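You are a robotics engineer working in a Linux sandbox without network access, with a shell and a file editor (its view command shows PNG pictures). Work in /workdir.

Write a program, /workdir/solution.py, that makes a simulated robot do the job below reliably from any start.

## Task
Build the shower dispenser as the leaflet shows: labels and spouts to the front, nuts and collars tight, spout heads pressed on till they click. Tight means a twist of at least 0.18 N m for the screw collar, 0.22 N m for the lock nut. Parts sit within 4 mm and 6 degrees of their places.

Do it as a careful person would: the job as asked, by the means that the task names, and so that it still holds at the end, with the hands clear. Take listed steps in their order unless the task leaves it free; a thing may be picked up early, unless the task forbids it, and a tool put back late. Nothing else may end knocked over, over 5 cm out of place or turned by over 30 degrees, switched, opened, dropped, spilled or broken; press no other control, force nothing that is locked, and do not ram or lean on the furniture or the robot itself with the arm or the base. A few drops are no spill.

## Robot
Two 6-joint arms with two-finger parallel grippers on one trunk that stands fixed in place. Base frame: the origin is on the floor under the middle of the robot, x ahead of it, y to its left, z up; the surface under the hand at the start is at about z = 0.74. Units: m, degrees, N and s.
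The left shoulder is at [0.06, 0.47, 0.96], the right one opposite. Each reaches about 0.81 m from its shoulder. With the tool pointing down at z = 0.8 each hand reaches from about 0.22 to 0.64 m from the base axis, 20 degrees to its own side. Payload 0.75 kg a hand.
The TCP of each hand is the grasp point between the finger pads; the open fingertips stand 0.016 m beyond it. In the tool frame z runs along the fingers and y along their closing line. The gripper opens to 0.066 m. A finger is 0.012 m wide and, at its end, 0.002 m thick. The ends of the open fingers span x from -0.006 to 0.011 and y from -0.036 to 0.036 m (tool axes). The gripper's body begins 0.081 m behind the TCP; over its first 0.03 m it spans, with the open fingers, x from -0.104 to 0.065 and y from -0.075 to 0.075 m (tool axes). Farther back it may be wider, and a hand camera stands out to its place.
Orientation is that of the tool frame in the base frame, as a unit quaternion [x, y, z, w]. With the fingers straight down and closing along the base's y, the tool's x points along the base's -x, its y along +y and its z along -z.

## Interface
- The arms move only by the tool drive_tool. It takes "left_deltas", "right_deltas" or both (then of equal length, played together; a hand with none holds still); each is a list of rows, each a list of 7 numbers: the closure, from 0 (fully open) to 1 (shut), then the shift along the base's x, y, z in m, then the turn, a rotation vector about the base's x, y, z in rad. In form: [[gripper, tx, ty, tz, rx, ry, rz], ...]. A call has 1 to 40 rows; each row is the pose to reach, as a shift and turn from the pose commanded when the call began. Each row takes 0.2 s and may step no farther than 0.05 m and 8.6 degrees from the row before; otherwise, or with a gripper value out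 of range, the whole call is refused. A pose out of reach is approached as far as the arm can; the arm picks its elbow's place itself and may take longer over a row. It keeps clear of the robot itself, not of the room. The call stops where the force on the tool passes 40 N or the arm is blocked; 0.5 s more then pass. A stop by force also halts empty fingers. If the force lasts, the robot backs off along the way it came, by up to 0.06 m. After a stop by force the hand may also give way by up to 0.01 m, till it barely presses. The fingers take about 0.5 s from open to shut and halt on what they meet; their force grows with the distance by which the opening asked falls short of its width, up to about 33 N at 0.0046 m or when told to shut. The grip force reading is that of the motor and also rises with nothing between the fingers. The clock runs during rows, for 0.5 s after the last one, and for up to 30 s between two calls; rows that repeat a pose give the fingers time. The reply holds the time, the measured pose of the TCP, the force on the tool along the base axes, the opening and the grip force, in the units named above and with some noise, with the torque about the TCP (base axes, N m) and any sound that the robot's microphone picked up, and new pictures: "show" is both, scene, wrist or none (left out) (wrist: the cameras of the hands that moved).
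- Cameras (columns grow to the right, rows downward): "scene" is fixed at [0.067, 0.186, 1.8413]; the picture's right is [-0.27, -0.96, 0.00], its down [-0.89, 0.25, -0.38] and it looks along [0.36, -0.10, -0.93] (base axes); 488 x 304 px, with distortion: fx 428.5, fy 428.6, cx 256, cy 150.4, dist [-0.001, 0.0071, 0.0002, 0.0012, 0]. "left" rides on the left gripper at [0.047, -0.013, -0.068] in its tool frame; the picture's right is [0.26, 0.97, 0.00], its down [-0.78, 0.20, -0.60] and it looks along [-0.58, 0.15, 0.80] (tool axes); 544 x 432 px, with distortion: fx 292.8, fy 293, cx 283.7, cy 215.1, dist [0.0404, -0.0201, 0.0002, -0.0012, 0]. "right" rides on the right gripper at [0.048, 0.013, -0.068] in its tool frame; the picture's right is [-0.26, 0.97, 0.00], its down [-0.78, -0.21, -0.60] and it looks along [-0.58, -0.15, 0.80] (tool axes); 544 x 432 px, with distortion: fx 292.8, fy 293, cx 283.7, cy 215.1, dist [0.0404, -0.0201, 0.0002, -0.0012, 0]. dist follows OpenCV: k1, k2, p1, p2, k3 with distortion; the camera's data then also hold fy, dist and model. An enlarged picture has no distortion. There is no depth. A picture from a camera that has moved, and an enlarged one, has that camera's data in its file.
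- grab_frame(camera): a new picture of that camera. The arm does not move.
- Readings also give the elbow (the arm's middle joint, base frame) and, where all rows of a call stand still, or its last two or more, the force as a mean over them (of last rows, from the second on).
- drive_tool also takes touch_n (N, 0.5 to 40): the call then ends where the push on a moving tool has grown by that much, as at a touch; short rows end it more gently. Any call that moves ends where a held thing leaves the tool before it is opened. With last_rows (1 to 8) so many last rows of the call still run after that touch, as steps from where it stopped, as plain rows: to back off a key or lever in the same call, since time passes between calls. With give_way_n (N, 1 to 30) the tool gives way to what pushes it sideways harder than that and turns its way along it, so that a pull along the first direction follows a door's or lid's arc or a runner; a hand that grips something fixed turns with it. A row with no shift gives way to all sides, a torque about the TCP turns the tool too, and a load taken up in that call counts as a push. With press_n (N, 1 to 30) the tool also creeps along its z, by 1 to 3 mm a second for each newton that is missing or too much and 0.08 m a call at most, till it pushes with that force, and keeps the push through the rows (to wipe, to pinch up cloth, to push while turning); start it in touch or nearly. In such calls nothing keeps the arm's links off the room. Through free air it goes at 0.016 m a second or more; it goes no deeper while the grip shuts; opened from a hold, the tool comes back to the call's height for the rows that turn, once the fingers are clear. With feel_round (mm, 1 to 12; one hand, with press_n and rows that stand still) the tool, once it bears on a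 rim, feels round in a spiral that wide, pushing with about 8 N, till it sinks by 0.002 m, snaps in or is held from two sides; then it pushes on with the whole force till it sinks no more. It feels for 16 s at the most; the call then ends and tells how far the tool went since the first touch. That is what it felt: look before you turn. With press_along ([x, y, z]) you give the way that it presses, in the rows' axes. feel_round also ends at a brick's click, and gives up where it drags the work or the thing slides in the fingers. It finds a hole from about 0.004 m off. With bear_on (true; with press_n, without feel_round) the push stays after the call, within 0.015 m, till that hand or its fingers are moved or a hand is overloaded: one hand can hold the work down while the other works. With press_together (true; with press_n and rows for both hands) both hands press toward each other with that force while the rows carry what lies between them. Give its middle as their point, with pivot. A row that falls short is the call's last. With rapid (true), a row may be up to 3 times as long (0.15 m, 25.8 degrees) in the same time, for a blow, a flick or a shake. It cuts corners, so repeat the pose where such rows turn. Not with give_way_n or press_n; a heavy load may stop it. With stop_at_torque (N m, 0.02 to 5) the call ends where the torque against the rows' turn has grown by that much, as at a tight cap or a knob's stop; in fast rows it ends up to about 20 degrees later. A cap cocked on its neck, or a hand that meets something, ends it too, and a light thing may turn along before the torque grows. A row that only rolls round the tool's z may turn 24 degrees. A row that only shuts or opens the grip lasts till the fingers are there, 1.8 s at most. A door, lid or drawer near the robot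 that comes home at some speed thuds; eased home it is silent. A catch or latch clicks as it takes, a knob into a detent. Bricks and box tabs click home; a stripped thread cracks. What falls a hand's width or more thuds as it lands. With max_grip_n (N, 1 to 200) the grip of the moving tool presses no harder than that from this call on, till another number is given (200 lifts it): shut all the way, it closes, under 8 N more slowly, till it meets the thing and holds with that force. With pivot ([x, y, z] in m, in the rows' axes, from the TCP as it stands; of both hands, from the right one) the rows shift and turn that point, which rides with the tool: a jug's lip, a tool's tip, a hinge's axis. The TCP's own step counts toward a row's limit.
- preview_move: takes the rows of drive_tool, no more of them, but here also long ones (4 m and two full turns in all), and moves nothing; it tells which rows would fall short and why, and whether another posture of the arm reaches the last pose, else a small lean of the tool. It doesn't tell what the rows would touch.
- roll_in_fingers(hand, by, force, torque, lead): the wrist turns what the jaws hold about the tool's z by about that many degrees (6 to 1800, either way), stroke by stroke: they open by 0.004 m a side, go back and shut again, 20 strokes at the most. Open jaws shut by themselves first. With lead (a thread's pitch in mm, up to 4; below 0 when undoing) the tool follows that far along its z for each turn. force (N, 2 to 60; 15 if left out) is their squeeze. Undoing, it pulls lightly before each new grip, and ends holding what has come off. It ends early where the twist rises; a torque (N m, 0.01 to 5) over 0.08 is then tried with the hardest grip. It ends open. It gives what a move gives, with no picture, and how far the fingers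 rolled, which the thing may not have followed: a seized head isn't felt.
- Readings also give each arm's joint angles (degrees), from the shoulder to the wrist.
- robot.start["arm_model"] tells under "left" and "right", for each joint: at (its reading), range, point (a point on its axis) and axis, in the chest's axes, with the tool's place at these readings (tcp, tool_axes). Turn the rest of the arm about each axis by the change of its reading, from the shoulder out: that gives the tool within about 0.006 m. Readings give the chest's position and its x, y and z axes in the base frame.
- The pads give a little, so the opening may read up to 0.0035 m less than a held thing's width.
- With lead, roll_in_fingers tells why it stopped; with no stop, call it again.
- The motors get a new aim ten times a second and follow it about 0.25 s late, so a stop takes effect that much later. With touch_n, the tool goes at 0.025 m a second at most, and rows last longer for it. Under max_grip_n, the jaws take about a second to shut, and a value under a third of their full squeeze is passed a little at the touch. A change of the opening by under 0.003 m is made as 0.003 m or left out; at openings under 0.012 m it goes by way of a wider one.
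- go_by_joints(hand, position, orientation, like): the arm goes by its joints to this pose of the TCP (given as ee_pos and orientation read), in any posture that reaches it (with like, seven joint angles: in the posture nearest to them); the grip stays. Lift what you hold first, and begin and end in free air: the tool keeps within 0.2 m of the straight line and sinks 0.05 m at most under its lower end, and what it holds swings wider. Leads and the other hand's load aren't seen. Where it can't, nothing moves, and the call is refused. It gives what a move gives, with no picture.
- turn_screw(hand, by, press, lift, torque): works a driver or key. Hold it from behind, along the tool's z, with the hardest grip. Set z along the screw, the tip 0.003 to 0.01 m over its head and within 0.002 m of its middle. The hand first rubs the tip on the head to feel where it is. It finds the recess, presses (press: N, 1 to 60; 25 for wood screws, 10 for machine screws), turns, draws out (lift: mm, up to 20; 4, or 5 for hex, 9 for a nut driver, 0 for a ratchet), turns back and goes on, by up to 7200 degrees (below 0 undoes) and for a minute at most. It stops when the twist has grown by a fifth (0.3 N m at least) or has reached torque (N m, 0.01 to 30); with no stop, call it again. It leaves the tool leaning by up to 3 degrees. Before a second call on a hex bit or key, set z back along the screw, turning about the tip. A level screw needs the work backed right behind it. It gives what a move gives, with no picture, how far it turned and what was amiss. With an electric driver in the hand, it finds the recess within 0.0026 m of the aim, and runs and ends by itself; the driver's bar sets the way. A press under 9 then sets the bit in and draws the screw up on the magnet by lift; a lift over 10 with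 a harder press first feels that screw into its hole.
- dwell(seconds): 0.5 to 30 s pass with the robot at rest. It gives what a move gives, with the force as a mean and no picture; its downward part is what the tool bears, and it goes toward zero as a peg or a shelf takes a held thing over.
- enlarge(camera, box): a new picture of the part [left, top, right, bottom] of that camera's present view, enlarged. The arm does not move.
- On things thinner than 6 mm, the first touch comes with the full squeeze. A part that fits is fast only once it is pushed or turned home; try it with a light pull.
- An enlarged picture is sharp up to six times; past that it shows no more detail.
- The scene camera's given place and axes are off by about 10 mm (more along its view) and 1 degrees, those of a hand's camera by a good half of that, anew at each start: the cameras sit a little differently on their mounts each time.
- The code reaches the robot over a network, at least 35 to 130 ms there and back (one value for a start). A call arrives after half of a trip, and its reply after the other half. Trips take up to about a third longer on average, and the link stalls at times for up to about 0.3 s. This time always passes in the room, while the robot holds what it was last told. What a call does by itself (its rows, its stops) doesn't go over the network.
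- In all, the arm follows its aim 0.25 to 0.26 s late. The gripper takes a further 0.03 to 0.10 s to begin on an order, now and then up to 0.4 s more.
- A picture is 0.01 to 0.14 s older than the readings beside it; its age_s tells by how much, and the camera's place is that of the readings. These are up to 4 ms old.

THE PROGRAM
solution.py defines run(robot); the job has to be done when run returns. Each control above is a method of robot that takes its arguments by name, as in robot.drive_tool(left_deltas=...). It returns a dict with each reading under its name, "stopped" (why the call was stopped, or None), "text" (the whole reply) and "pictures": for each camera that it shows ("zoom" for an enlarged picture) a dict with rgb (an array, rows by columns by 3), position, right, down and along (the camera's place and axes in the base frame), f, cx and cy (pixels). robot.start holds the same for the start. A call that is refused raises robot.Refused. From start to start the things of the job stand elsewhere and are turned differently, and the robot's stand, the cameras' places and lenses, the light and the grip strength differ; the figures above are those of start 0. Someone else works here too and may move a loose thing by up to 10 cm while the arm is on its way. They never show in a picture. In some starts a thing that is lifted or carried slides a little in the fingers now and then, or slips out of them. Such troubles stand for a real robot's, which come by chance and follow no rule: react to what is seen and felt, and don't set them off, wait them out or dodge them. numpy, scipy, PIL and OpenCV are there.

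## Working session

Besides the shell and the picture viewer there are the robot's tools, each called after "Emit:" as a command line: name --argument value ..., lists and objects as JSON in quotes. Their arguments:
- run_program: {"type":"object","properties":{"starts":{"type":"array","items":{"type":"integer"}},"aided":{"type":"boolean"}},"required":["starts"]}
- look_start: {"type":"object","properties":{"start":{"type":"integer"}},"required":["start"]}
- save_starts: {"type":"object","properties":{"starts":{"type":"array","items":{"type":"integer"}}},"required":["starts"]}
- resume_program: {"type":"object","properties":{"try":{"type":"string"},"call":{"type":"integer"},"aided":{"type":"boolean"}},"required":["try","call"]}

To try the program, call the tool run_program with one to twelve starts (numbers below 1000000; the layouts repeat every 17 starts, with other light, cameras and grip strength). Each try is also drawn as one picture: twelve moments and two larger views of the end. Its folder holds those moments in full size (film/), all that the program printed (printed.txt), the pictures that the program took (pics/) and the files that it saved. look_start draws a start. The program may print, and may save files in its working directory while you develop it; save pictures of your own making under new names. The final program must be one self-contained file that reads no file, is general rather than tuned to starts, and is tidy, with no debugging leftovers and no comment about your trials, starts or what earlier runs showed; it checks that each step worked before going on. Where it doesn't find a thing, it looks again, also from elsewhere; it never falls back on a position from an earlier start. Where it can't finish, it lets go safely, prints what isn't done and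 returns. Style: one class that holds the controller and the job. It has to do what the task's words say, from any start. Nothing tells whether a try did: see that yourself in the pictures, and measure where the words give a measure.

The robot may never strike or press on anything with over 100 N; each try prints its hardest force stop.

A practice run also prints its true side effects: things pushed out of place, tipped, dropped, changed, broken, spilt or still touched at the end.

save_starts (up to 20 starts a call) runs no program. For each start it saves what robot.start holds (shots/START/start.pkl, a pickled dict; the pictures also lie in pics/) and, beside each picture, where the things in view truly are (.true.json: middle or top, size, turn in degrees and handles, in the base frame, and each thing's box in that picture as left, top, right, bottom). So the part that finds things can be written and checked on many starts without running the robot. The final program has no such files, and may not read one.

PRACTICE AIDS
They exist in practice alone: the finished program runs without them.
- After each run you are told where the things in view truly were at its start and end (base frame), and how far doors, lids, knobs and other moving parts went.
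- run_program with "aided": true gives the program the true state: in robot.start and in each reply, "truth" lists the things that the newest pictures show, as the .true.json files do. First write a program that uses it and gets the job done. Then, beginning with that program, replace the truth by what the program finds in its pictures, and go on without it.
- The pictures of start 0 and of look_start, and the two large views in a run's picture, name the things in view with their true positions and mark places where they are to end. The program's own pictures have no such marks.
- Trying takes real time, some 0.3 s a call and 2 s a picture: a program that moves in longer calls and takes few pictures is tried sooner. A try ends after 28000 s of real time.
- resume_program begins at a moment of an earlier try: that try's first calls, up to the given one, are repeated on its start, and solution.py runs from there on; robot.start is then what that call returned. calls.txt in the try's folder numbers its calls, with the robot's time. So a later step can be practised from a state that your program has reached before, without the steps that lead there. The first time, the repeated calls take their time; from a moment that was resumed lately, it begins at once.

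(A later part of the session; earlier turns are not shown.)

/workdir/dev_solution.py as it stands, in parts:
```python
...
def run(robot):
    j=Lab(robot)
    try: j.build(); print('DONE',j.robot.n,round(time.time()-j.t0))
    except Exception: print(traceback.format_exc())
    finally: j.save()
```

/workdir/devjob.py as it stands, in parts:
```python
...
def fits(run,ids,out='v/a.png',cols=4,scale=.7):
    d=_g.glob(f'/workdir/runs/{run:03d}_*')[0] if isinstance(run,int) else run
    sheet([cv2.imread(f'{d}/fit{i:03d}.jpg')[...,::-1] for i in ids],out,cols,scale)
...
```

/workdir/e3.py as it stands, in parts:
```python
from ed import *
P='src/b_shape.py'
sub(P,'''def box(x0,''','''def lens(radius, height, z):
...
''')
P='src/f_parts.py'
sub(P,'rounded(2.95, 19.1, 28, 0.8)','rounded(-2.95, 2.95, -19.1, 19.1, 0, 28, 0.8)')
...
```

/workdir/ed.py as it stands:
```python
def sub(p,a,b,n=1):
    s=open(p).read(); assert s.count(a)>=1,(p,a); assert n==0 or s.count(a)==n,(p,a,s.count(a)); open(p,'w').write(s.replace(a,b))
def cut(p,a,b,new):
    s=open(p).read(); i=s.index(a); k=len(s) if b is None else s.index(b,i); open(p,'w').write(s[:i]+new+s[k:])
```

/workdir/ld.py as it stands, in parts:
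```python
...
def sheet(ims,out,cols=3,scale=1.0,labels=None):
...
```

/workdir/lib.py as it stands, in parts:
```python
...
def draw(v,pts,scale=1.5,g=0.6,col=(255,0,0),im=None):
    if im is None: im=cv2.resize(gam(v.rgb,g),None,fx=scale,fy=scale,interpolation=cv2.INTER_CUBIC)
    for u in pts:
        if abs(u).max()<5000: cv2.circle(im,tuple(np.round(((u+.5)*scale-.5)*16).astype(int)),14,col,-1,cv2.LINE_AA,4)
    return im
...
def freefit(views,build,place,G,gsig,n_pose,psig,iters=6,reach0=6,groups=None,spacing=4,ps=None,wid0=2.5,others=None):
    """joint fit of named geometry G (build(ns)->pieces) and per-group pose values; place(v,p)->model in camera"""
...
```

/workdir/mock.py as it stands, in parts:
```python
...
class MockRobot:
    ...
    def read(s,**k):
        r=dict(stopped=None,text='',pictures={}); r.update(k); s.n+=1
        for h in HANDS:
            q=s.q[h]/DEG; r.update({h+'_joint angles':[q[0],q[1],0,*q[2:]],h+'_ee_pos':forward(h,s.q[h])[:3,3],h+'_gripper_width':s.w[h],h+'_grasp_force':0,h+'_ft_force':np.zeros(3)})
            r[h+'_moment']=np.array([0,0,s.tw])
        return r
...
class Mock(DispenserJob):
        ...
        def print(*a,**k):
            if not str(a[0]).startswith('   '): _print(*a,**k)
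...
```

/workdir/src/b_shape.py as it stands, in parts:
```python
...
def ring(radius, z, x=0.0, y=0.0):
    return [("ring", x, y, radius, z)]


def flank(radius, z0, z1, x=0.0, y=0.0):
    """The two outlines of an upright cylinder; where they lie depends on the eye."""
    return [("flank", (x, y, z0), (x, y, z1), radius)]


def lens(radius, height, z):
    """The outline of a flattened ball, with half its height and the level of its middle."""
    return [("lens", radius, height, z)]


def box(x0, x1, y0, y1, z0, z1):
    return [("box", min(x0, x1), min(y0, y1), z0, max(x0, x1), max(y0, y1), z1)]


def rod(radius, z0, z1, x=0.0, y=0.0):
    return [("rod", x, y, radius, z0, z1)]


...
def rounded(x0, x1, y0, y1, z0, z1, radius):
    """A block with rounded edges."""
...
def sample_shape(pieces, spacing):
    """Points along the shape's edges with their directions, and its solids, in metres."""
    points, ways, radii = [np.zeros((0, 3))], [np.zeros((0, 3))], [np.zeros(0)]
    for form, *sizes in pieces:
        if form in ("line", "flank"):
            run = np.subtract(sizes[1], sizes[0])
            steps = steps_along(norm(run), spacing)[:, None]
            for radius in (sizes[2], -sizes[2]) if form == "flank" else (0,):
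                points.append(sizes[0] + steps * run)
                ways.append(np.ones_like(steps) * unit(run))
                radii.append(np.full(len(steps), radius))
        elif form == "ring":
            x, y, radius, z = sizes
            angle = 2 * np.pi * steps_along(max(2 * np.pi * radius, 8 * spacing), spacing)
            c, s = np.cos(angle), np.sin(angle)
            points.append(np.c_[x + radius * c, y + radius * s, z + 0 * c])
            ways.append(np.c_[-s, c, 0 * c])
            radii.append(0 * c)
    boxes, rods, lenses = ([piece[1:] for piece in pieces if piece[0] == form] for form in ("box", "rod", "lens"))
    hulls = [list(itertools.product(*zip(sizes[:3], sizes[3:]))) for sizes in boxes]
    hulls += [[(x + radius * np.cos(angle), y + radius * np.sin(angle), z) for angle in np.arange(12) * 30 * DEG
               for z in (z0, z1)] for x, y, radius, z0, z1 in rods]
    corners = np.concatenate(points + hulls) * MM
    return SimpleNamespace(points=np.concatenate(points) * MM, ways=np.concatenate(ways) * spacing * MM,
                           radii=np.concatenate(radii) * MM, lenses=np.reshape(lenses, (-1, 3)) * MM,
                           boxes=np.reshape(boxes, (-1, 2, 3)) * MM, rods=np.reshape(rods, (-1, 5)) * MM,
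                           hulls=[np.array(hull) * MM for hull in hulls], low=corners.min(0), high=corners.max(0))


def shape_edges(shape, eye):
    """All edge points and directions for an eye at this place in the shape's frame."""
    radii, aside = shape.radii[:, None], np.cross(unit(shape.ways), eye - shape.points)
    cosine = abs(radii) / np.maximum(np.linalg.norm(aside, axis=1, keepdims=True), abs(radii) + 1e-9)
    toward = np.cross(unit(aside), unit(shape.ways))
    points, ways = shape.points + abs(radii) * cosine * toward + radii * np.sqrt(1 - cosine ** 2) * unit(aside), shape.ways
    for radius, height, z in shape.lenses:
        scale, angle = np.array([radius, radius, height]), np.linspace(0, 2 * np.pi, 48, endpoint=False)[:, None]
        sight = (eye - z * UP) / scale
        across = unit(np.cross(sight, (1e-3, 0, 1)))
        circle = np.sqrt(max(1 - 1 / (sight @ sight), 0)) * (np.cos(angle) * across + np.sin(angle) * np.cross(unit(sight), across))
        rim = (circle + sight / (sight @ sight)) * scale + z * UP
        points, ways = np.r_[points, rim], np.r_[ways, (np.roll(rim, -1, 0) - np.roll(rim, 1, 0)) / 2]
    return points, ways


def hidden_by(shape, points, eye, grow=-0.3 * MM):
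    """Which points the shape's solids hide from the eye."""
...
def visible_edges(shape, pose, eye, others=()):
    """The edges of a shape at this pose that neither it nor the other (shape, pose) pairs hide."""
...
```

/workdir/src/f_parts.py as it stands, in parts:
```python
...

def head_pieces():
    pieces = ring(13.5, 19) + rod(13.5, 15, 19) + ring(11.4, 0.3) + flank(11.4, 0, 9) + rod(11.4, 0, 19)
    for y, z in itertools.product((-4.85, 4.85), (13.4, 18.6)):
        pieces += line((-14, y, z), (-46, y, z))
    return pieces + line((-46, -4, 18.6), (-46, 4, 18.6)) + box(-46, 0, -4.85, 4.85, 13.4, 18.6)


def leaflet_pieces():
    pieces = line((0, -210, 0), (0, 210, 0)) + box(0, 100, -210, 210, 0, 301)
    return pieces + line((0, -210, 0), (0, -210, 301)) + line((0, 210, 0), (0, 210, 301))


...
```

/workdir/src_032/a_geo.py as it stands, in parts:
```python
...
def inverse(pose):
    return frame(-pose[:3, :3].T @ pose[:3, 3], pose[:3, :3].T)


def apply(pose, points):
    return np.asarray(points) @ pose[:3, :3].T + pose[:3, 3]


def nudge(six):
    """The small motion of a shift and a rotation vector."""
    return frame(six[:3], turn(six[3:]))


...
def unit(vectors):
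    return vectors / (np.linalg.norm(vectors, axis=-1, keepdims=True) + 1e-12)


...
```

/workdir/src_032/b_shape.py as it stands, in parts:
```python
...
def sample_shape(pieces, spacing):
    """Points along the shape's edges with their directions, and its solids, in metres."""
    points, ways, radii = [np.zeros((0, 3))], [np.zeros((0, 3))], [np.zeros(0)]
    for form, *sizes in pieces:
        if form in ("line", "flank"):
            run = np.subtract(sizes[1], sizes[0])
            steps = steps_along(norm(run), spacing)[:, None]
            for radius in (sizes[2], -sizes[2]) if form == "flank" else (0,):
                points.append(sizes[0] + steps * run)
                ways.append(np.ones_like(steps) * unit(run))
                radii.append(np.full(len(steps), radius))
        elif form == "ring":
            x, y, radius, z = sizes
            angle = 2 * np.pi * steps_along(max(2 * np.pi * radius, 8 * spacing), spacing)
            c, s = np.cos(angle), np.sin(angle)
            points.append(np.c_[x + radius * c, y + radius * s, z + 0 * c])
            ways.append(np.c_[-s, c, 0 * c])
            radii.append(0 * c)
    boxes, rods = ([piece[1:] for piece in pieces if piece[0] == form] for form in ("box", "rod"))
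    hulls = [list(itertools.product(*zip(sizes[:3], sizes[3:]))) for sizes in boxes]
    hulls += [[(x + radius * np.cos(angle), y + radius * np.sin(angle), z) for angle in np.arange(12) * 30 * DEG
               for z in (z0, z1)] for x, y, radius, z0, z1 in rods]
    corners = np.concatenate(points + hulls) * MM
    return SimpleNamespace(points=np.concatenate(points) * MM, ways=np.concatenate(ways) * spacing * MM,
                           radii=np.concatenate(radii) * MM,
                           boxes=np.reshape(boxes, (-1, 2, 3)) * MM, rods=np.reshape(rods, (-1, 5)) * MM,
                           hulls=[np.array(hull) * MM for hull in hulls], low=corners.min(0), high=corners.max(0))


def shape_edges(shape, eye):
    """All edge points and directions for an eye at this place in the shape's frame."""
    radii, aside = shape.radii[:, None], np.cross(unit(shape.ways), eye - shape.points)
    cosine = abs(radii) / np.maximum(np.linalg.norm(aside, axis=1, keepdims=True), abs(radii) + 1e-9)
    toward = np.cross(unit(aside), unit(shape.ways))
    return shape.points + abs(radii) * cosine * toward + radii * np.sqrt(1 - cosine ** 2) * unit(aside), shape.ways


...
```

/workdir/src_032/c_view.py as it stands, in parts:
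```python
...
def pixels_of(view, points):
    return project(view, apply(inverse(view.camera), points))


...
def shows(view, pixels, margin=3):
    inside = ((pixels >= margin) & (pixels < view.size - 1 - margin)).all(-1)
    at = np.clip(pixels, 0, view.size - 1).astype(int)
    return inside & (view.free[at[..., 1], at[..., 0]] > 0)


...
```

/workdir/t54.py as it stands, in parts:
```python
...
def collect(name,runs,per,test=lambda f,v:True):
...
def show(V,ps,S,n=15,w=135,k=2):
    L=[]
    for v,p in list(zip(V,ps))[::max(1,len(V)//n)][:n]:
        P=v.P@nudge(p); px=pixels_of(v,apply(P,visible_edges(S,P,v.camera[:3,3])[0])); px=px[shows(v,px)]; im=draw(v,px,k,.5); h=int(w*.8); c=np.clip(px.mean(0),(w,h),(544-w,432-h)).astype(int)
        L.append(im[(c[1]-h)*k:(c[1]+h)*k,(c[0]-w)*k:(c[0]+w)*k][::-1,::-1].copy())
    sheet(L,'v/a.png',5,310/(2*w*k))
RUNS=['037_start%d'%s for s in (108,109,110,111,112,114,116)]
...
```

```bash
cd /workdir; cat t54.py; cat lib.py; cat an.py; cat t40.py; cat t33.py | head -40; cat mock.py
```

```text
exec(open('/workdir/an.py').read().split("if __name__")[0])
def collect(name,runs,per,test=lambda f,v:True):
    V=[]
    for run in runs:
        k=0
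        for m in data(run)['views']:
            F=[f for f in m.get('fits',[]) if name in f[1]]
            if F and k<per and test(F[0],m): v=getview(run,m); v.P=F[0][3]; v.fit=F[0]; V.append(v); k+=1
        _D.clear()
    return V
def show(V,ps,S,n=15,w=135,k=2):
    L=[]
    for v,p in list(zip(V,ps))[::max(1,len(V)//n)][:n]:
        P=v.P@nudge(p); px=pixels_of(v,apply(P,visible_edges(S,P,v.camera[:3,3])[0])); px=px[shows(v,px)]; im=draw(v,px,k,.5); h=int(w*.8); c=np.clip(px.mean(0),(w,h),(544-w,432-h)).astype(int)
        L.append(im[(c[1]-h)*k:(c[1]+h)*k,(c[0]-w)*k:(c[0]+w)*k][::-1,::-1].copy())
    sheet(L,'v/a.png',5,310/(2*w*k))
RUNS=['037_start%d'%s for s in (108,109,110,111,112,114,116)]
if __name__=='__main__':
    V=collect('head',RUNS,9,lambda f,m:f[4] is None); print(len(V))
    def build(g):
        return lens(g.r,g.c,g.z)+rod(g.r-2,g.z-2,g.z+2)+ring(g.r0,g.z0)+flank(g.r0,1,8.5)+rod(g.r0,0,g.z)+rounded(-g.L,-12,-g.w,g.w,g.s0,g.s1,g.sr)+box(-14,0,-g.w,g.w,g.s0,g.s1)
    G=dict(r=13.5,c=4,z=17.5,r0=11.4,z0=.3,L=46,w=5,s0=13,s1=19,sr=2)
    g,ps,S=freefit(V,build,lambda v,p:inverse(v.camera)@v.P@nudge(p),G,{'*':1.5},6,np.r_[2e-3,2e-3,.5e-3,.003,.003,.04],iters=9,spacing=1.5,wid0=3)
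    show(V,ps,S,w=80,k=3)
import glob as _g,pickle,json,os,sys,time
_src="\n\n".join(open(_f).read() for _f in sorted(_g.glob("/workdir/src/*.py"))); import linecache as _lc; _lc.cache["SRC"]=(len(_src),None,_src.splitlines(True),"SRC"); exec(compile(_src,"SRC","exec"))
sys.path.insert(0,'/workdir')
from scipy.optimize import least_squares
from ld import gam,sheet
np.set_printoptions(linewidth=200,suppress=True)
def draw(v,pts,scale=1.5,g=0.6,col=(255,0,0),im=None):
    if im is None: im=cv2.resize(gam(v.rgb,g),None,fx=scale,fy=scale,interpolation=cv2.INTER_CUBIC)
    for u in pts:
        if abs(u).max()<5000: cv2.circle(im,tuple(np.round(((u+.5)*scale-.5)*16).astype(int)),14,col,-1,cv2.LINE_AA,4)
    return im
def truth(s):
    T={}
    for f in _g.glob(f'/workdir/shots/{s%17}/pics/*.true.json'):
        for t in json.load(open(f))['things']: T[(t['name'],tuple(t['centre']))]=t
    return list(T.values())
def pack(v):
    d=dict(vars(v)); d['rgb']=cv2.imencode('.png',v.rgb)[1]; d['blurred']={}; d['free']=None; return d
def unpack(d):
    v=SimpleNamespace(**d); v.rgb=cv2.imdecode(d['rgb'],1); v.free=np.ones(v.rgb.shape[:2],np.uint8); v.blurred={}; return v
def f3(a,k=1): return np.round(np.asarray(a)*k,2)
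def six(g): return np.round(np.asarray(g)*np.r_[[1e3]*3,[1/DEG]*3],2)
def freefit(views,build,place,G,gsig,n_pose,psig,iters=6,reach0=6,groups=None,spacing=4,ps=None,wid0=2.5,others=None):
    """joint fit of named geometry G (build(ns)->pieces) and per-group pose values; place(v,p)->model in camera"""
    global steps_along
    keep_steps=steps_along
    steps_along=lambda l,sp:(np.arange(max(2,round(round(l+.137,-1)/sp)))+.5)/max(2,round(round(l+.137,-1)/sp))
    groups=groups or list(range(len(views))); ng=max(groups)+1
    g0=np.array(list(G.values()),float); g=g0.copy(); ps=np.zeros((ng,n_pose)) if ps is None else ps.copy(); k=len(g)
    gs=np.array([gsig.get(n,gsig['*']) for n in G]); mk=lambda g:sample_shape(build(SimpleNamespace(**dict(zip(G,g)))),spacing)
    for it in range(iters):
        wid=max(0.7,wid0*0.7**it)
        H=np.zeros((k+ng*n_pose,)*2); b=np.zeros(len(H)); S=mk(g); Sd=[mk(g+1e-3*e) for e in np.eye(k)]; sh=[]
        for v,gi in zip(views,groups):
            M=place(v,ps[gi]); eye=inverse(M)[:3,3]
            pts,ways=shape_edges(S,eye); px=project(v,apply(M,pts))
            keep=shows(v,px)&~hidden_by(S,pts,eye)
            if keep.sum()<3: sh.append(0); continue
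            runs=(project(v,apply(M,pts+ways/2))-project(v,apply(M,pts-ways/2)))[keep]; n=unit(runs[:,::-1]*(1,-1)); px=px[keep]
            J=np.zeros((len(px),k+n_pose))
            for a in range(k):
                q=shape_edges(Sd[a],eye)[0]
                if len(q)==len(pts): J[:,a]=((project(v,apply(M,q[keep]))-px)*n).sum(1)/1e-3
            for a in range(n_pose):
                J[:,k+a]=((project(v,apply(place(v,ps[gi]+1e-5*np.eye(n_pose)[a]),pts[keep]))-px)*n).sum(1)/1e-5
            off,st=edge_peaks(v,px,runs,n,int(max(reach0,3*wid))); v.blurred={}
            vote=st/(1+(off/wid)**2)**2; bi=vote.argmax(1); vote=vote[np.arange(len(bi)),bi]; off=off[np.arange(len(bi)),bi]
            ix=np.r_[np.arange(k),k+gi*n_pose+np.arange(n_pose)]; w=vote/max(1,wid**2)
            H[np.ix_(ix,ix)]+=(J.T*w)@J; b[ix]+=(w*off)@J; sh.append(vote.mean())
        pr=1/np.r_[gs,np.tile(psig,ng)]**2
        d=np.linalg.solve(H+np.diag(pr),b-pr*np.r_[g-g0,ps.ravel()])
        g+=d[:k]; ps+=d[k:].reshape(ng,n_pose)
    sd=np.sqrt(np.diag(np.linalg.inv(H+np.diag(pr))))[:k]; S=mk(g); steps_along=keep_steps
    print('share',np.round(sh,2) if len(sh)<20 else np.mean(sh)); print(', '.join(f'{n}={a:.2f}'+('?' if s>.3 else '') for n,a,s in zip(G,g,sd)))
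    return dict(zip(G,g)),ps,S
exec(open('/workdir/devjob.py').read())
K={k.name:k for k in list(KIND.values())+SIGNS+FLASKS+[LEAFLET]}
_D={}
def data(run):
    if run not in _D: _D[run]=pickle.load(open(f'/workdir/runs/{run}/x.pkl','rb'))
    return _D[run]
def getview(run,m):
    v=SimpleNamespace(**m); v.rgb=cv2.imread(sorted((f for f in _g.glob(f'/workdir/runs/{run}/pics/*.png') if '/000_' not in f),key=lambda f:int(f.split('/')[-1].split('_')[0]))[[x is m for x in data(run)['views']].index(True)])[...,::-1].copy(); v.free=np.ones(v.rgb.shape[:2],np.uint8); v.blurred={}; v.run=run; v.meta={}
    mask_fingers(v,data(run)['mounts'][v.hand]); return v
def fitview(run,n):
    for m in data(run)['views']:
        for f in m.get('fits',[]):
            if f[0]==n: v=getview(run,m); v.fit=f; return v
def tile(v,Ps,k=2,w=120,h=110,name=None,g=.6,text=None):
    S=K[name or v.fit[1]].shape; im=None
    for P,col in zip(Ps,((255,0,0),(0,255,0),(0,128,255))):
        px=pixels_of(v,apply(P,visible_edges(S,P,v.camera[:3,3])[0])); al=px; px=px[shows(v,px)]; im=draw(v,px,k,g,col,im)
    c=np.clip((px if len(px) else al).mean(0),(w,h),(544-w,432-h)).astype(int)
    return cv2.putText(im[(c[1]-h)*k:(c[1]+h)*k,(c[0]-w)*k:(c[0]+w)*k][::-1,::-1].copy(),text or f'{v.run[-3:]} {v.fit[0]}',(5,20),0,.7,(255,255,0),2)
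if __name__=='__main__':
    L=[]; a=sys.argv[2:]+[None]*4
    for run,ids in eval(sys.argv[1]):
        run=_g.glob('/workdir/runs/'+run.replace('_','_start'))[0].split('/')[-1]
        for n in ids:
            v=fitview(run,n); L.append(tile(v,[v.fit[3]],int(a[2] or 2),int(a[3] or 120),int(int(a[3] or 120)*.8)))
    sheet(L,'v/a.png',int(a[0] or 4),float(a[1] or .8))
exec(open('/workdir/t33.py').read().split("if __name__=='__main__':\n    j=from")[0])
def why(j,part,place,slack=NARROW_SLACK):
    near=[one for one in j.things if one is not part]
    for hand in HANDS:
      for way in part.sort.grips:
        for az in way.azimuths:
            out=[]
            for lean in way.leans:
                pose=place.pose@grasp_pose(way,az,lean); s=''
                for shift in ((place.depth + HOVER) * UP, 0, -0.03 * pose[:3, 2], -STAND_OFF * pose[:3, 2]):
                    q=backward(hand,shifted(pose,shift))
                    if q is None: s='far'; break
                    if not within_limits(q): s='lim%d'%(1+np.argmax((q<JOINT_LOW)|(q>JOINT_HIGH))); break
                    if q[2]<25*DEG: s='str'; break
                    B=arm_balls(hand,q,gape(way,slack)); r=[(clearances(B,[o]).min(),o.name) for o in near+[thing('self',part.shape,place.pose)]]
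                    if min(r)[0]<0: s=min(r)[1].split()[-1][:5]+'%d'%(min(r)[0]*1e3); break
                out.append(f'{lean}:{s or "OK"}')
            print(hand[0],round(way.width*1e3),az,' '.join(out))
if __name__=='__main__':
  for ck,k in (('runs/032_start104/c01_131.ck',GRID),('runs/032_start106/c07_273.ck',YOKE)):
    j=from_ck(ck,0); p=j.parts(k)[0]; print(p.name,f3(p.pose[:3,3]),yaw_of(p.pose)/DEG,'base',f3(j.base[:2,3]),yaw_of(j.base)/DEG); why(j,p,p)
    seat=[s for st in j.leaflet_steps() for kk,s in st if kk is k][0]; print('seat'); why(j,p,seat)
    print([(t.name,f3(t.pose[:2,3]).tolist()) for t in j.things])
exec(open('/workdir/mock.py').read().split("if __name__")[0])
def from_ck(path,n):
    R=MockRobot(n); j=R.job=Mock(R); d=pickle.load(open(path,'rb')); K={k.name:k for k in list(KIND.values())+SIGNS+FLASKS+[LEAFLET]}
    j.__dict__.update(d); j.robot=R; R.q={h:j.joints[h].copy() for h in HANDS}; R.aim={h:j.aims[h].copy() for h in HANDS}
    for t in j.things:
        if t.sort is not None: t.sort=K[t.sort.name]; t.shape=t.sort.shape
    j.leg=SimpleNamespace(way=SimpleNamespace(width=0)); return j
if __name__=='__main__':
    j=from_ck(_g.glob('runs/030_start0/s01*')[0],0); st=list(j.steps())[1]
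    part,leg=j.next_leg(j.parts(GRID),st[1],None); j.leg=leg; print(legstr(leg)); j.pick(part,leg); h=leg.hand
    pose = leg.place.pose @ frame(axes=turn_z((leg.end_azimuth - leg.azimuth) * DEG))
    goal=j.joints_for(h,j.tool_for(h,pose,leg.place.depth+HOVER)); print(f3(j.joints[h]/DEG),f3(goal/DEG),j.room(h,j.joints[h]),j.room(h,goal))
    for H in np.arange(.8,1.16,.04):
        a,b=j.lifted(h,j.joints[h],H),j.lifted(h,goal,H)
        if a is None or b is None: print(H,a,b); continue
        P=[j.stretch(h,*p) for p in ((j.joints[h],a),(a,b),(b,goal))]
        print(round(H,2),[None if p is None else round(min(j.room(h,q) for q in p)*1e3) for p in P])
exec(open('/workdir/devjob.py').read())
class MockRobot:
    class Refused(Exception): pass
    def __init__(s,n):
        s.start=pickle.load(open(f'/workdir/shots/{n%17}/start.pkl','rb')); s.q={h:read_joints(s.start,h) for h in HANDS}; s.aim={h:s.q[h]-slackness(h,s.q[h])[0] for h in HANDS}; s.w={h:.066 for h in HANDS}; s.t=0; s.n=0; s.job=None; s.tw=0; s.np=0
    def read(s,**k):
        r=dict(stopped=None,text='',pictures={}); r.update(k); s.n+=1
        for h in HANDS:
            q=s.q[h]/DEG; r.update({h+'_joint angles':[q[0],q[1],0,*q[2:]],h+'_ee_pos':forward(h,s.q[h])[:3,3],h+'_gripper_width':s.w[h],h+'_grasp_force':0,h+'_ft_force':np.zeros(3)})
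            r[h+'_moment']=np.array([0,0,s.tw])
        return r
    def grab_frame(s,camera): s.np+=1; return s.read(pictures={camera:s.start['pictures'][camera]})
    def drive_tool(s,**k):
        x={}
        for h in HANDS:
            R=k.get(h+'_deltas')
            if R is None: continue
            assert len(R)<=40; P=last=forward(h,s.aim[h]); s.t+=.5+.2*len(R)
            for r in R:
                Q=frame(P[:3,3]+r[1:4],turn(r[4:])@P[:3,:3]); g=gap(last,Q); assert norm(g[:3])<.05 and norm(g[3:])<8.6*DEG,g; last=Q
                a=backward(h,Q,s.aim[h]); s.aim[h]=s.aim[h] if a is None else a
                sag,play=slackness(h,s.q[h]); s.q[h]=np.clip(s.q[h],s.aim[h]+sag-play,s.aim[h]+sag+play)
            s.w[h]=max(.066*(1-R[-1][0]),s.job.leg.way.width-.001 if R[-1][0]==1 else 0)
        if 'stop_at_torque' in k:
            s.job.k=getattr(s.job,'k',0)+1
            if s.job.k%4==0: x['stopped']='torque'; s.tw=.7
        if s.job.pressing: x['heard']='snap'
        return s.read(**x)
class Mock(DispenserJob):
    pressing=False
    def fit_thing(s,views,one,spread,about=None,guesses=60): return SimpleNamespace(share=1,pose=one.pose)
    def read_label(s,f,V): return True
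    def press_on(s,*a): s.pressing=True; super().press_on(*a); s.pressing=False
    def carry(s,l):
        p=l.part; s.leg=l; s.robot.tw=0; print(p.name.split()[-1],legstr(l)+(f' s{l.span}' if p.sort.thread else ''),end=' | ',flush=True); super().carry(l)
    def free_hand(s,*a): raise ValueError('recover')
def mock(n,things=None):
    R=MockRobot(n); j=R.job=Mock(R); j.unknown=[]; K={k.name:k for k in list(KIND.values())+SIGNS+FLASKS+[LEAFLET]}
    j.things=things or pickle.load(open(f'/workdir/v/things{n}.pkl','rb')); T={t['name']:t for t in truth(n)}
    for t in j.things:
        t.faces=np.ones(4); t.failures=[]
        if t.sort is not None: t.sort=K[t.name]; t.shape=t.sort.shape; t.depth=t.sort.depth
        if 'flask' in t.name: t.pose=flat(*t.pose[:2,3],(T[t.name]['yaw']+90)*DEG)
        if t.name=='base': j.base=t.pose
        t.shape={'base':BASE,'table':TABLE_TOP,'platform':PLATFORM}.get(t.name,t.shape)
    j.things=[t for t in j.things if t.name!='rack']
    if 1:
      for shape, sorts in ((SIGN_RACK, SIGNS), (PUMP_RACK, [PUMP]), (YOKE_RESTS, [YOKE])):
        places = np.array([part.pose[:2, 3] for part in j.parts(*sorts)])
        along = np.linalg.svd(places - places.mean(0))[2][0] if len(places) > 1 else j.parts(*sorts)[0].pose[:2, 1]
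        j.things.append(thing("rack", shape, flat(*places.mean(0), np.arctan2(-along[0], along[1]))))
    j.slots=[berth(p.pose,p.depth) for p in j.things if p.depth]
    j.leg=SimpleNamespace(way=SimpleNamespace(width=0)); j.swing({h:j.park_joints(h) for h in HANDS}); return j
if __name__=='__main__':
    import traceback,io
    for n in eval(sys.argv[1]):
        j=mock(n); t0=time.time(); print('\nstart',n); _print=print
        def print(*a,**k):
            if not str(a[0]).startswith('   '): _print(*a,**k)
        try:
            for st in j.leaflet_steps(): j.do_step(st)
        except Exception: _print(traceback.format_exc()[-900:])
        print=_print; print('\n cpu',round(time.time()-t0),'sim',round(j.robot.t),'calls',j.robot.n,'pics',j.robot.np)
```

```bash
cd /workdir; cat > t55.py <<'EOF'
exec(open('/workdir/t54.py').read().split("if __name__")[0]+"")
EOF
cat > t55.py <<'EOF'
src=open('/workdir/t54.py').read(); exec(src[:src.index("\nif __name__=='__main__':\n    V=")])
V=collect('head',RUNS,9,lambda f,m:f[4] is None); print(len(V))
L=[]
for v in V[::5][:12]:
    px=pixels_of(v,apply(v.P,[[-.016,0,.012]]))[0]; w,h=75,60; c=np.clip(px,(w,h),(544-w,432-h)).astype(int)
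    L.append(cv2.resize(gam(v.rgb,.45)[c[1]-h:c[1]+h,c[0]-w:c[0]+w][::-1,::-1].copy(),None,fx=2.6,fy=2.6,interpolation=cv2.INTER_CUBIC))
sheet(L,'v/a.png',4,1)
EOF
python t55.py
```

```text
63
```

View /workdir/v/a.png

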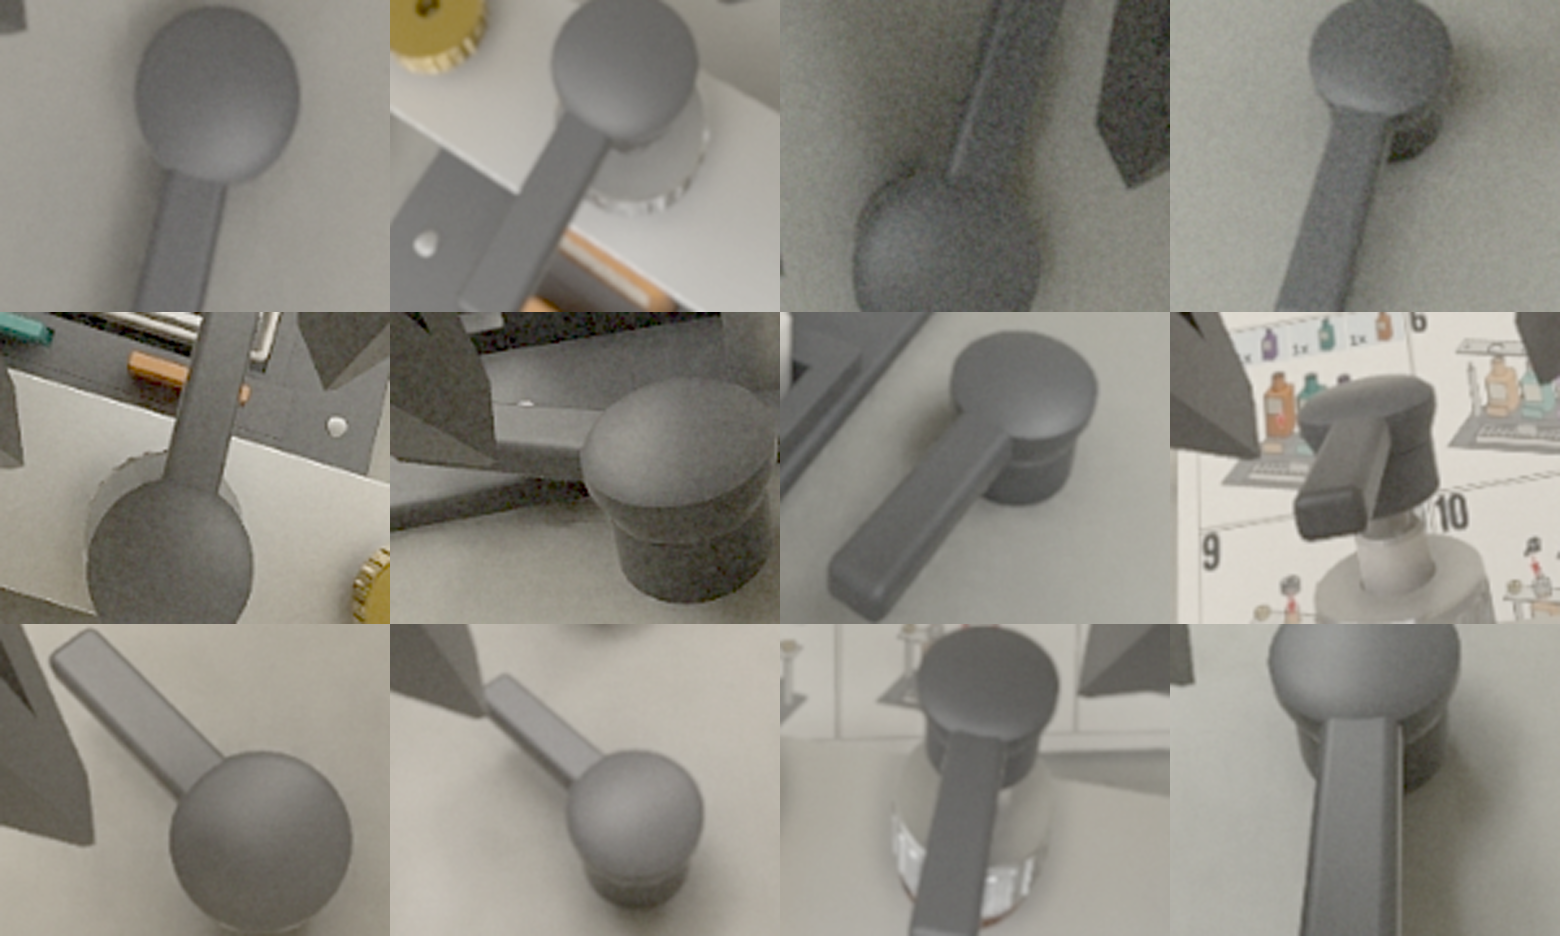

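```bash
cd /workdir; cat > e1.py <<'EOF'
from ed import *
sub('src/b_shape.py','''def lens(radius, height, z):
    """The outline of a flattened ball, with half its height and the level of its middle."""
    return [("lens", radius, height, z)]


''','')
cut('src/b_shape.py','    for radius, height, z in shape.lenses:','    return points, ways\n\n\ndef hidden_by','')
EOF
cat ed.py; cat > t55.py <<'EOF'
src=open('/workdir/t54.py').read(); exec(src[:src.index("\nif __name__=='__main__':\n    V=")])
V=collect('head',RUNS,9,lambda f,m:f[4] is None); print(len(V))
def build(g):
    return ring(g.r,g.z)+rod(g.r-1,g.z-3,g.z)+rod(10,g.z,g.z+1.3)+ring(g.r0,g.z0)+flank(g.r0,1,8.5)+rod(g.r0,0,g.z)+rounded(-g.L,-12,-g.w,g.w,g.s0,g.s1,1.5)+box(-14,0,-g.w,g.w,g.s0,g.s1)
G=dict(r=13.5,z=18.5,r0=11.4,z0=.3,L=46,w=5,s0=13,s1=19)
g,ps,S=freefit(V,build,lambda v,p:inverse(v.camera)@v.P@nudge(p),G,{'*':1.5},6,np.r_[2e-3,2e-3,.5e-3,.003,.003,.04],iters=9,spacing=1.5,wid0=3)
show(V,ps,S,w=80,k=3)
EOF
python t55.py
```

```text
def sub(p,a,b,n=1):
    s=open(p).read(); assert s.count(a)>=1,(p,a); assert n==0 or s.count(a)==n,(p,a,s.count(a)); open(p,'w').write(s.replace(a,b))
def cut(p,a,b,new):
    s=open(p).read(); i=s.index(a); k=len(s) if b is None else s.index(b,i); open(p,'w').write(s[:i]+new+s[k:])
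63
share 0.5934241769672967
r=13.48, z=19.07, r0=11.44, z0=0.48, L=46.14, w=5.01, s0=13.24, s1=18.96
```

View /workdir/v/a.png

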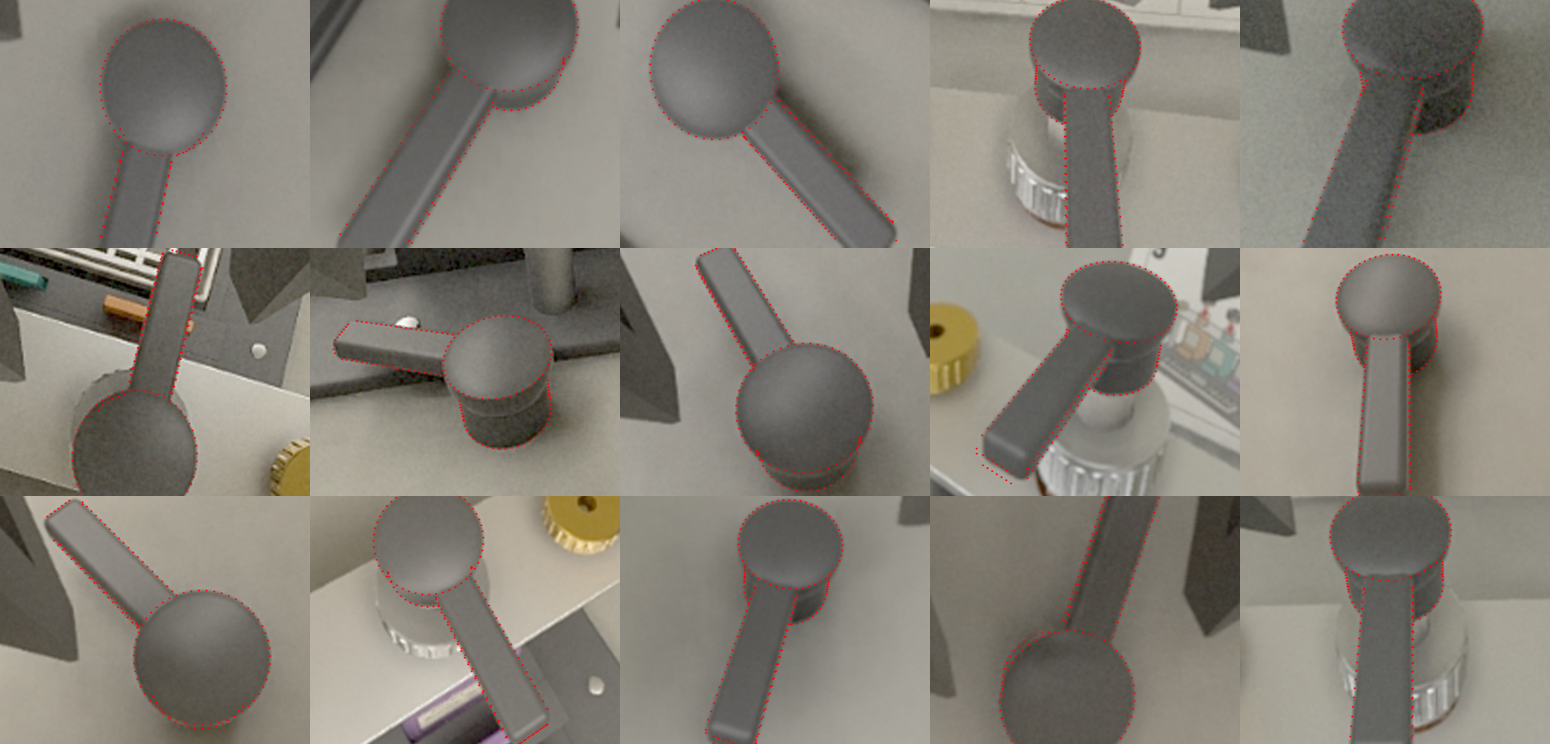

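```bash
cd /workdir; cat > e1.py <<'EOF'
from ed import *
sub('src/b_shape.py','''def lens(radius, height, z):
    """The outline of a flattened ball, with half its height and the level of its middle."""
    return [("lens", radius, height, z)]


''','')
cut('src/b_shape.py','    points, ways = shape.points + abs(radii)','\n\ndef hidden_by','    return shape.points + abs(radii) * cosine * toward + radii * np.sqrt(1 - cosine ** 2) * unit(aside), shape.ways\n')
sub('src/b_shape.py','''boxes, rods, lenses = ([piece[1:] for piece in pieces if piece[0] == form] for form in ("box", "rod", "lens"))''','''boxes, rods = ([piece[1:] for piece in pieces if piece[0] == form] for form in ("box", "rod"))''')
sub('src/b_shape.py','''radii=np.concatenate(radii) * MM, lenses=np.reshape(lenses, (-1, 3)) * MM,''','''radii=np.concatenate(radii) * MM,''')
cut('src/f_parts.py','def head_pieces','def leaflet_pieces','''def head_pieces():
    pieces = ring(13.5, 19) + rod(13.5, 15, 19) + ring(11.4, 0.5) + flank(11.4, 1, 9) + rod(11.4, 0, 19)
    return pieces + rounded(-46.1, -11, -5, 5, 13.2, 19, 1.5)


''')
EOF
python e1.py; grep -n "CARRY spout" runs/037_start111/log.txt; awk '/CARRY spout/{f=1} f' runs/037_start111/log.txt | grep -v "glide\|fingers" | cut -c1-210
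```

```text
956:CARRY spout head r g27 lean0 az165>165 c7.7 span  to [-145.18 -109.46    0.  ]
980:CARRY spout head l g27 lean30 az15>15 c2.4 span  to [  0.   72.  160.3]
1010:CARRY spout head r g27 lean50 az15>15 c3.6 span  to [  0.    0.  160.3]
1043:CARRY spout head l g27 lean30 az330>330 c2.0 span  to [  0.    0.  160.3]
1087:CARRY spout head r g27 lean-40 az180>180 c3.0 span  to [  0.  -72.  160.3]
CARRY spout head r g27 lean0 az165>165 c7.7 span  to [-145.18 -109.46    0.  ]
  fit#143 spout head rest share 0.69 n141 [ 0.4  -0.61  0.28  0.01  0.   -0.21] true-est [48.5 71.   0.9] yaw 16 tilt 0
  fit#144 spout head rest share 0.72 n143 [-0.02 -0.12  0.05  0.02 -0.01  0.15] true-est [48.6 71.1  0.9] yaw 16 tilt 0
  fit#145 spout head held share 0.62 n125 [ 0.31  0.05 -0.01  0.02  0.02 -0.75] true-est [ 49.4  71.5 -10.7] yaw 17 tilt 0
  fit#146 spout head held share 0.65 n124 [ 0.38  0.08 -0.06 -0.    0.16 -0.89] true-est [ 49.4  71.5 -10.6] yaw 17 tilt 0
  fit#147 spout head held share 0.55 n124 [-0.03  0.09 -0.09 -0.03 -0.01 -0.03] true-est [   3.2 -152.6  -11.4] yaw 107 tilt 0
  fit#148 spout head held share 0.55 n123 [-0.03  0.09 -0.15 -0.03 -0.11 -0.04] true-est [   3.2 -152.6  -11.4] yaw 107 tilt 0
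  TAP 1 stuck 0.1 at [-0.55  1.07  0.3   0.31  0.03] true-est [   1.6 -152.9    1.3] yaw 107 tilt 0
 INSERTED spout head taps 1
  fit#149 spout head rest share 0.65 n141 [-0.54  0.99  0.45  0.03 -0.   -0.01] true-est [   1.6 -153.     1. ] yaw 107 tilt 0
 RESULT spout head [-0.54  0.99  0.45  0.    0.   -0.01] true-est [   1.6 -153.     1. ] yaw 107 tilt 0
== MARK c20 1056 real 2789 cpu 215 sim 2167
CARRY spout head l g27 lean30 az15>15 c2.4 span  to [  0.   72.  160.3]
  fit#150 spout head rest share 0.63 n148 [ 0.21  1.41 -0.5  -0.   -0.02 -0.45] true-est [   0.1 -152.5    1.6] yaw 107 tilt 0
  fit#151 spout head rest share 0.53 n147 [-0.1  -0.1   0.16  0.04 -0.03  0.83] true-est [   0.5 -152.6    1.4] yaw 106 tilt 0
  fit#152 spout head held share 0.39 n121 [-0.6   0.12 -0.54 -0.02  0.12 -0.47] true-est [   1.  -152.8   -8.1] yaw 107 tilt 0
  fit#153 spout head held share 0.50 n120 [-2.2   0.14  0.42  0.01 -4.2  -2.7 ] true-est [   0.5 -153.9   -8. ] yaw 109 tilt 0
  fit#154 spout head held share 0.49 n119 [-0.17  0.12  0.02  0.04  0.25  0.14] true-est [-126.8 -315.3 -182.7] yaw 7 tilt 0
  fit#155 spout head held share 0.50 n120 [-0.36  0.13  0.15  0.03  0.47  0.36] true-est [-126.6 -315.2 -182.9] yaw 7 tilt 0
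  TAP 1 stuck 0.8 at [ 1.65 -0.1  -0.14 -0.53 -0.07] true-est [-127.5 -316.1 -164.2] yaw 7 tilt 0
 INSERTED spout head taps 1
   HEARD snap
  fit#156 spout head rest share 0.60 n149 [ 0.6   0.68 -1.3   0.02 -0.    1.71] true-est [-126.6 -316.4 -157.5] yaw 6 tilt 0
 RESULT spout head [ 0.6   0.68 -1.3   0.    0.    1.71] true-est [-126.6 -316.4 -157.5] yaw 6 tilt 0
== MARK c21 1082 real 2823 cpu 218 sim 2209
CARRY spout head r g27 lean50 az15>15 c3.6 span  to [  0.    0.  160.3]
  fit#157 spout head rest share 0.57 n148 [-1.11 -0.99  0.26  0.02 -0.08  0.11] true-est [2.6 5.3 1.4] yaw 0 tilt 0
  fit#158 spout head rest share 0.53 n149 [ 0.05  0.03 -0.24 -0.03 -0.07 -0.29] true-est [2.5 5.2 1.7] yaw 0 tilt 0
  fit#159 spout head held share 0.43 n110 [-0.73  0.04  0.57  0.04 -0.59 -0.34] true-est [2.9 5.1 1. ] yaw 0 tilt 1
  fit#160 spout head held share 0.52 n108 [-1.64  0.14  0.82  0.07 -1.22 -0.73] true-est [3.7 4.8 0.9] yaw 1 tilt 1
  fit#161 spout head held share 0.49 n108 [0.06 0.13 0.02 0.04 0.24 0.12] true-est [-1.2  5.4  0.6] yaw 0 tilt 1
  fit#162 spout head held share 0.50 n113 [-1.26  0.19  0.78  0.03 -2.72 -1.1 ] true-est [-0.2  5.2  0.7] yaw 2 tilt 1
  TAP 1 stuck 6.2 at [ 1.73  2.75  0.56 -1.11  0.33] true-est [-1.5  5.2  0.6] yaw 1 tilt 0
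  TAP 2 stuck 1.1 at [-0.21  0.1  -0.11 -0.76  0.66] true-est [-1.6  5.8  0.6] yaw 1 tilt 0
 INSERTED spout head taps 2
   HEARD snap
  fit#163 spout head rest share 0.61 n147 [ 0.21  0.16 -0.67  0.01  0.06  4.06] true-est [-4.   4.6  0.9] yaw 0 tilt 1
 RESULT spout head [-0.03  0.38 -0.67  0.    0.    4.06] true-est [-4.   4.6  0.9] yaw 0 tilt 1
== MARK c22 1111 real 2861 cpu 219 sim 2253
CARRY spout head l g27 lean30 az330>330 c2.0 span  to [  0.    0.  160.3]
  fit#164 spout head rest share 0.64 n148 [ 0.27 -0.64 -0.63  0.03  0.01  0.82] true-est [-4.3  5.4  1.5] yaw 0 tilt 1
  fit#165 spout head rest share 0.53 n148 [ 1.05 -0.22 -0.02  0.01  0.01 -0.01] true-est [-5.3  5.6  1.5] yaw 0 tilt 1
  fit#166 spout head held share 0.39 n118 [-0.38  0.44  0.16  0.01  0.84 -0.1 ] true-est [-5.1  6.   3.1] yaw 0 tilt 2
  fit#167 spout head held share 0.51 n117 [-2.34  0.31  1.77  0.03 -2.22  1.32] true-est [-3.6  5.8  2.2] yaw -1 tilt 2
   HEARD pop
  fit#168 spout head held share 0.53 n117 [-0.09  0.31  0.09  0.03 -0.18  0.05] true-est [-3.4  5.6  1.3] yaw -1 tilt 3
  fit#169 spout head held share 0.53 n117 [-0.09  0.32  0.09  0.02 -0.24  0.09] true-est [-3.4  5.6  1.3] yaw -1 tilt 3
  TAP 1 stuck 6.2 at [ 2.83 -2.13 -0.88 -1.1  -0.13] true-est [-2.6  5.8  0.6] yaw -1 tilt 2
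  TAP 2 stuck 4.3 at [ 2.24 -0.84 -0.55 -0.74  0.34] true-est [-3.   5.7  1.4] yaw -1 tilt 5
  TAP 3 stuck 1.2 at [ 2.91 -0.6  -0.25 -0.68  0.2 ] true-est [-3.7  5.4  3.5] yaw -1 tilt 9
 INSERTED spout head taps 3
   HEARD snap
  fit#170 spout head rest share 0.41 n148 [ 0.26  1.8  -0.49  0.    0.   -2.96] true-est [-3.3  6.6  1.7] yaw -3 tilt 1
 RESULT spout head [ 0.3   1.34 -0.49  0.    0.   -2.96] true-est [-3.3  6.6  1.7] yaw -3 tilt 1
== MARK c23 1153 real 2939 cpu 221 sim 2309
CARRY spout head r g27 lean-40 az180>180 c3.0 span  to [  0.  -72.  160.3]
  fit#171 spout head rest share 0.78 n138 [-0.51 -0.05  0.26  0.    0.   -0.07] true-est [0.7 3.9 0.8] yaw 0 tilt 0
  fit#172 spout head rest share 0.79 n130 [-0.   -0.43 -0.09  0.01 -0.01 -0.1 ] true-est [0.6 4.3 0.9] yaw 0 tilt 0
  fit#173 spout head held share 0.86 n103 [-1.21 -0.01  0.28 -0.03  0.29 -0.13] true-est [0.9 3.8 0.9] yaw 1 tilt 0
  fit#174 spout head held share 0.88 n103 [-1.19  0.    0.43 -0.03  0.79 -0.16] true-est [0.8 3.8 0.9] yaw 1 tilt 0
  fit#175 spout head held share 0.80 n103 [-0.18  0.    0.08 -0.02  0.15 -0.1 ] true-est [-2.3  4.9  0.3] yaw 0 tilt 0
  fit#176 spout head held share 0.80 n103 [-0.16  0.    0.16 -0.01  0.45 -0.12] true-est [-2.3  4.9  0.3] yaw 0 tilt 0
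  TAP 1 stuck 0.8 at [ 0.51  0.57  0.21 -0.4   0.02] true-est [-2.4  5.2 -0.2] yaw 0 tilt 2
 INSERTED spout head taps 1
   HEARD snap
  fit#177 spout head rest share 0.75 n138 [ 0.38  1.42 -0.46  0.01  0.02  1.7 ] true-est [-2.3  4.8  0.6] yaw 1 tilt 1
 RESULT spout head [ 0.38  1.42 -0.46  0.    0.    1.7 ] true-est [-2.3  4.8  0.7] yaw 1 tilt 1
DONE 1176 2996
```

```bash
cd /workdir; cat > t56.py <<'EOF'
src=open('/workdir/t54.py').read(); exec(src[:src.index("\nif __name__=='__main__':\n    V=")])
V=collect('flask',RUNS+['037_start115'],40,lambda f,m:f[4] is not None); print(len(V))
V=V[::4]
L=[]
for v in V[:20]:
    S=FLASK.shape; P=v.meta_fits[-1][3] if 0 else v.fits[0][3]
    px=pixels_of(v,apply(P,visible_edges(S,P,v.camera[:3,3])[0])); im=draw(v,px[shows(v,px)],1,.6)[::-1,::-1].copy()
    L.append(cv2.putText(im,f'{v.run[-3:]} {v.fit[0]}',(5,20),0,.7,(255,255,0),2))
sheet(L,'v/a.png',4,.72)
EOF
python t56.py
```

```text
77
```

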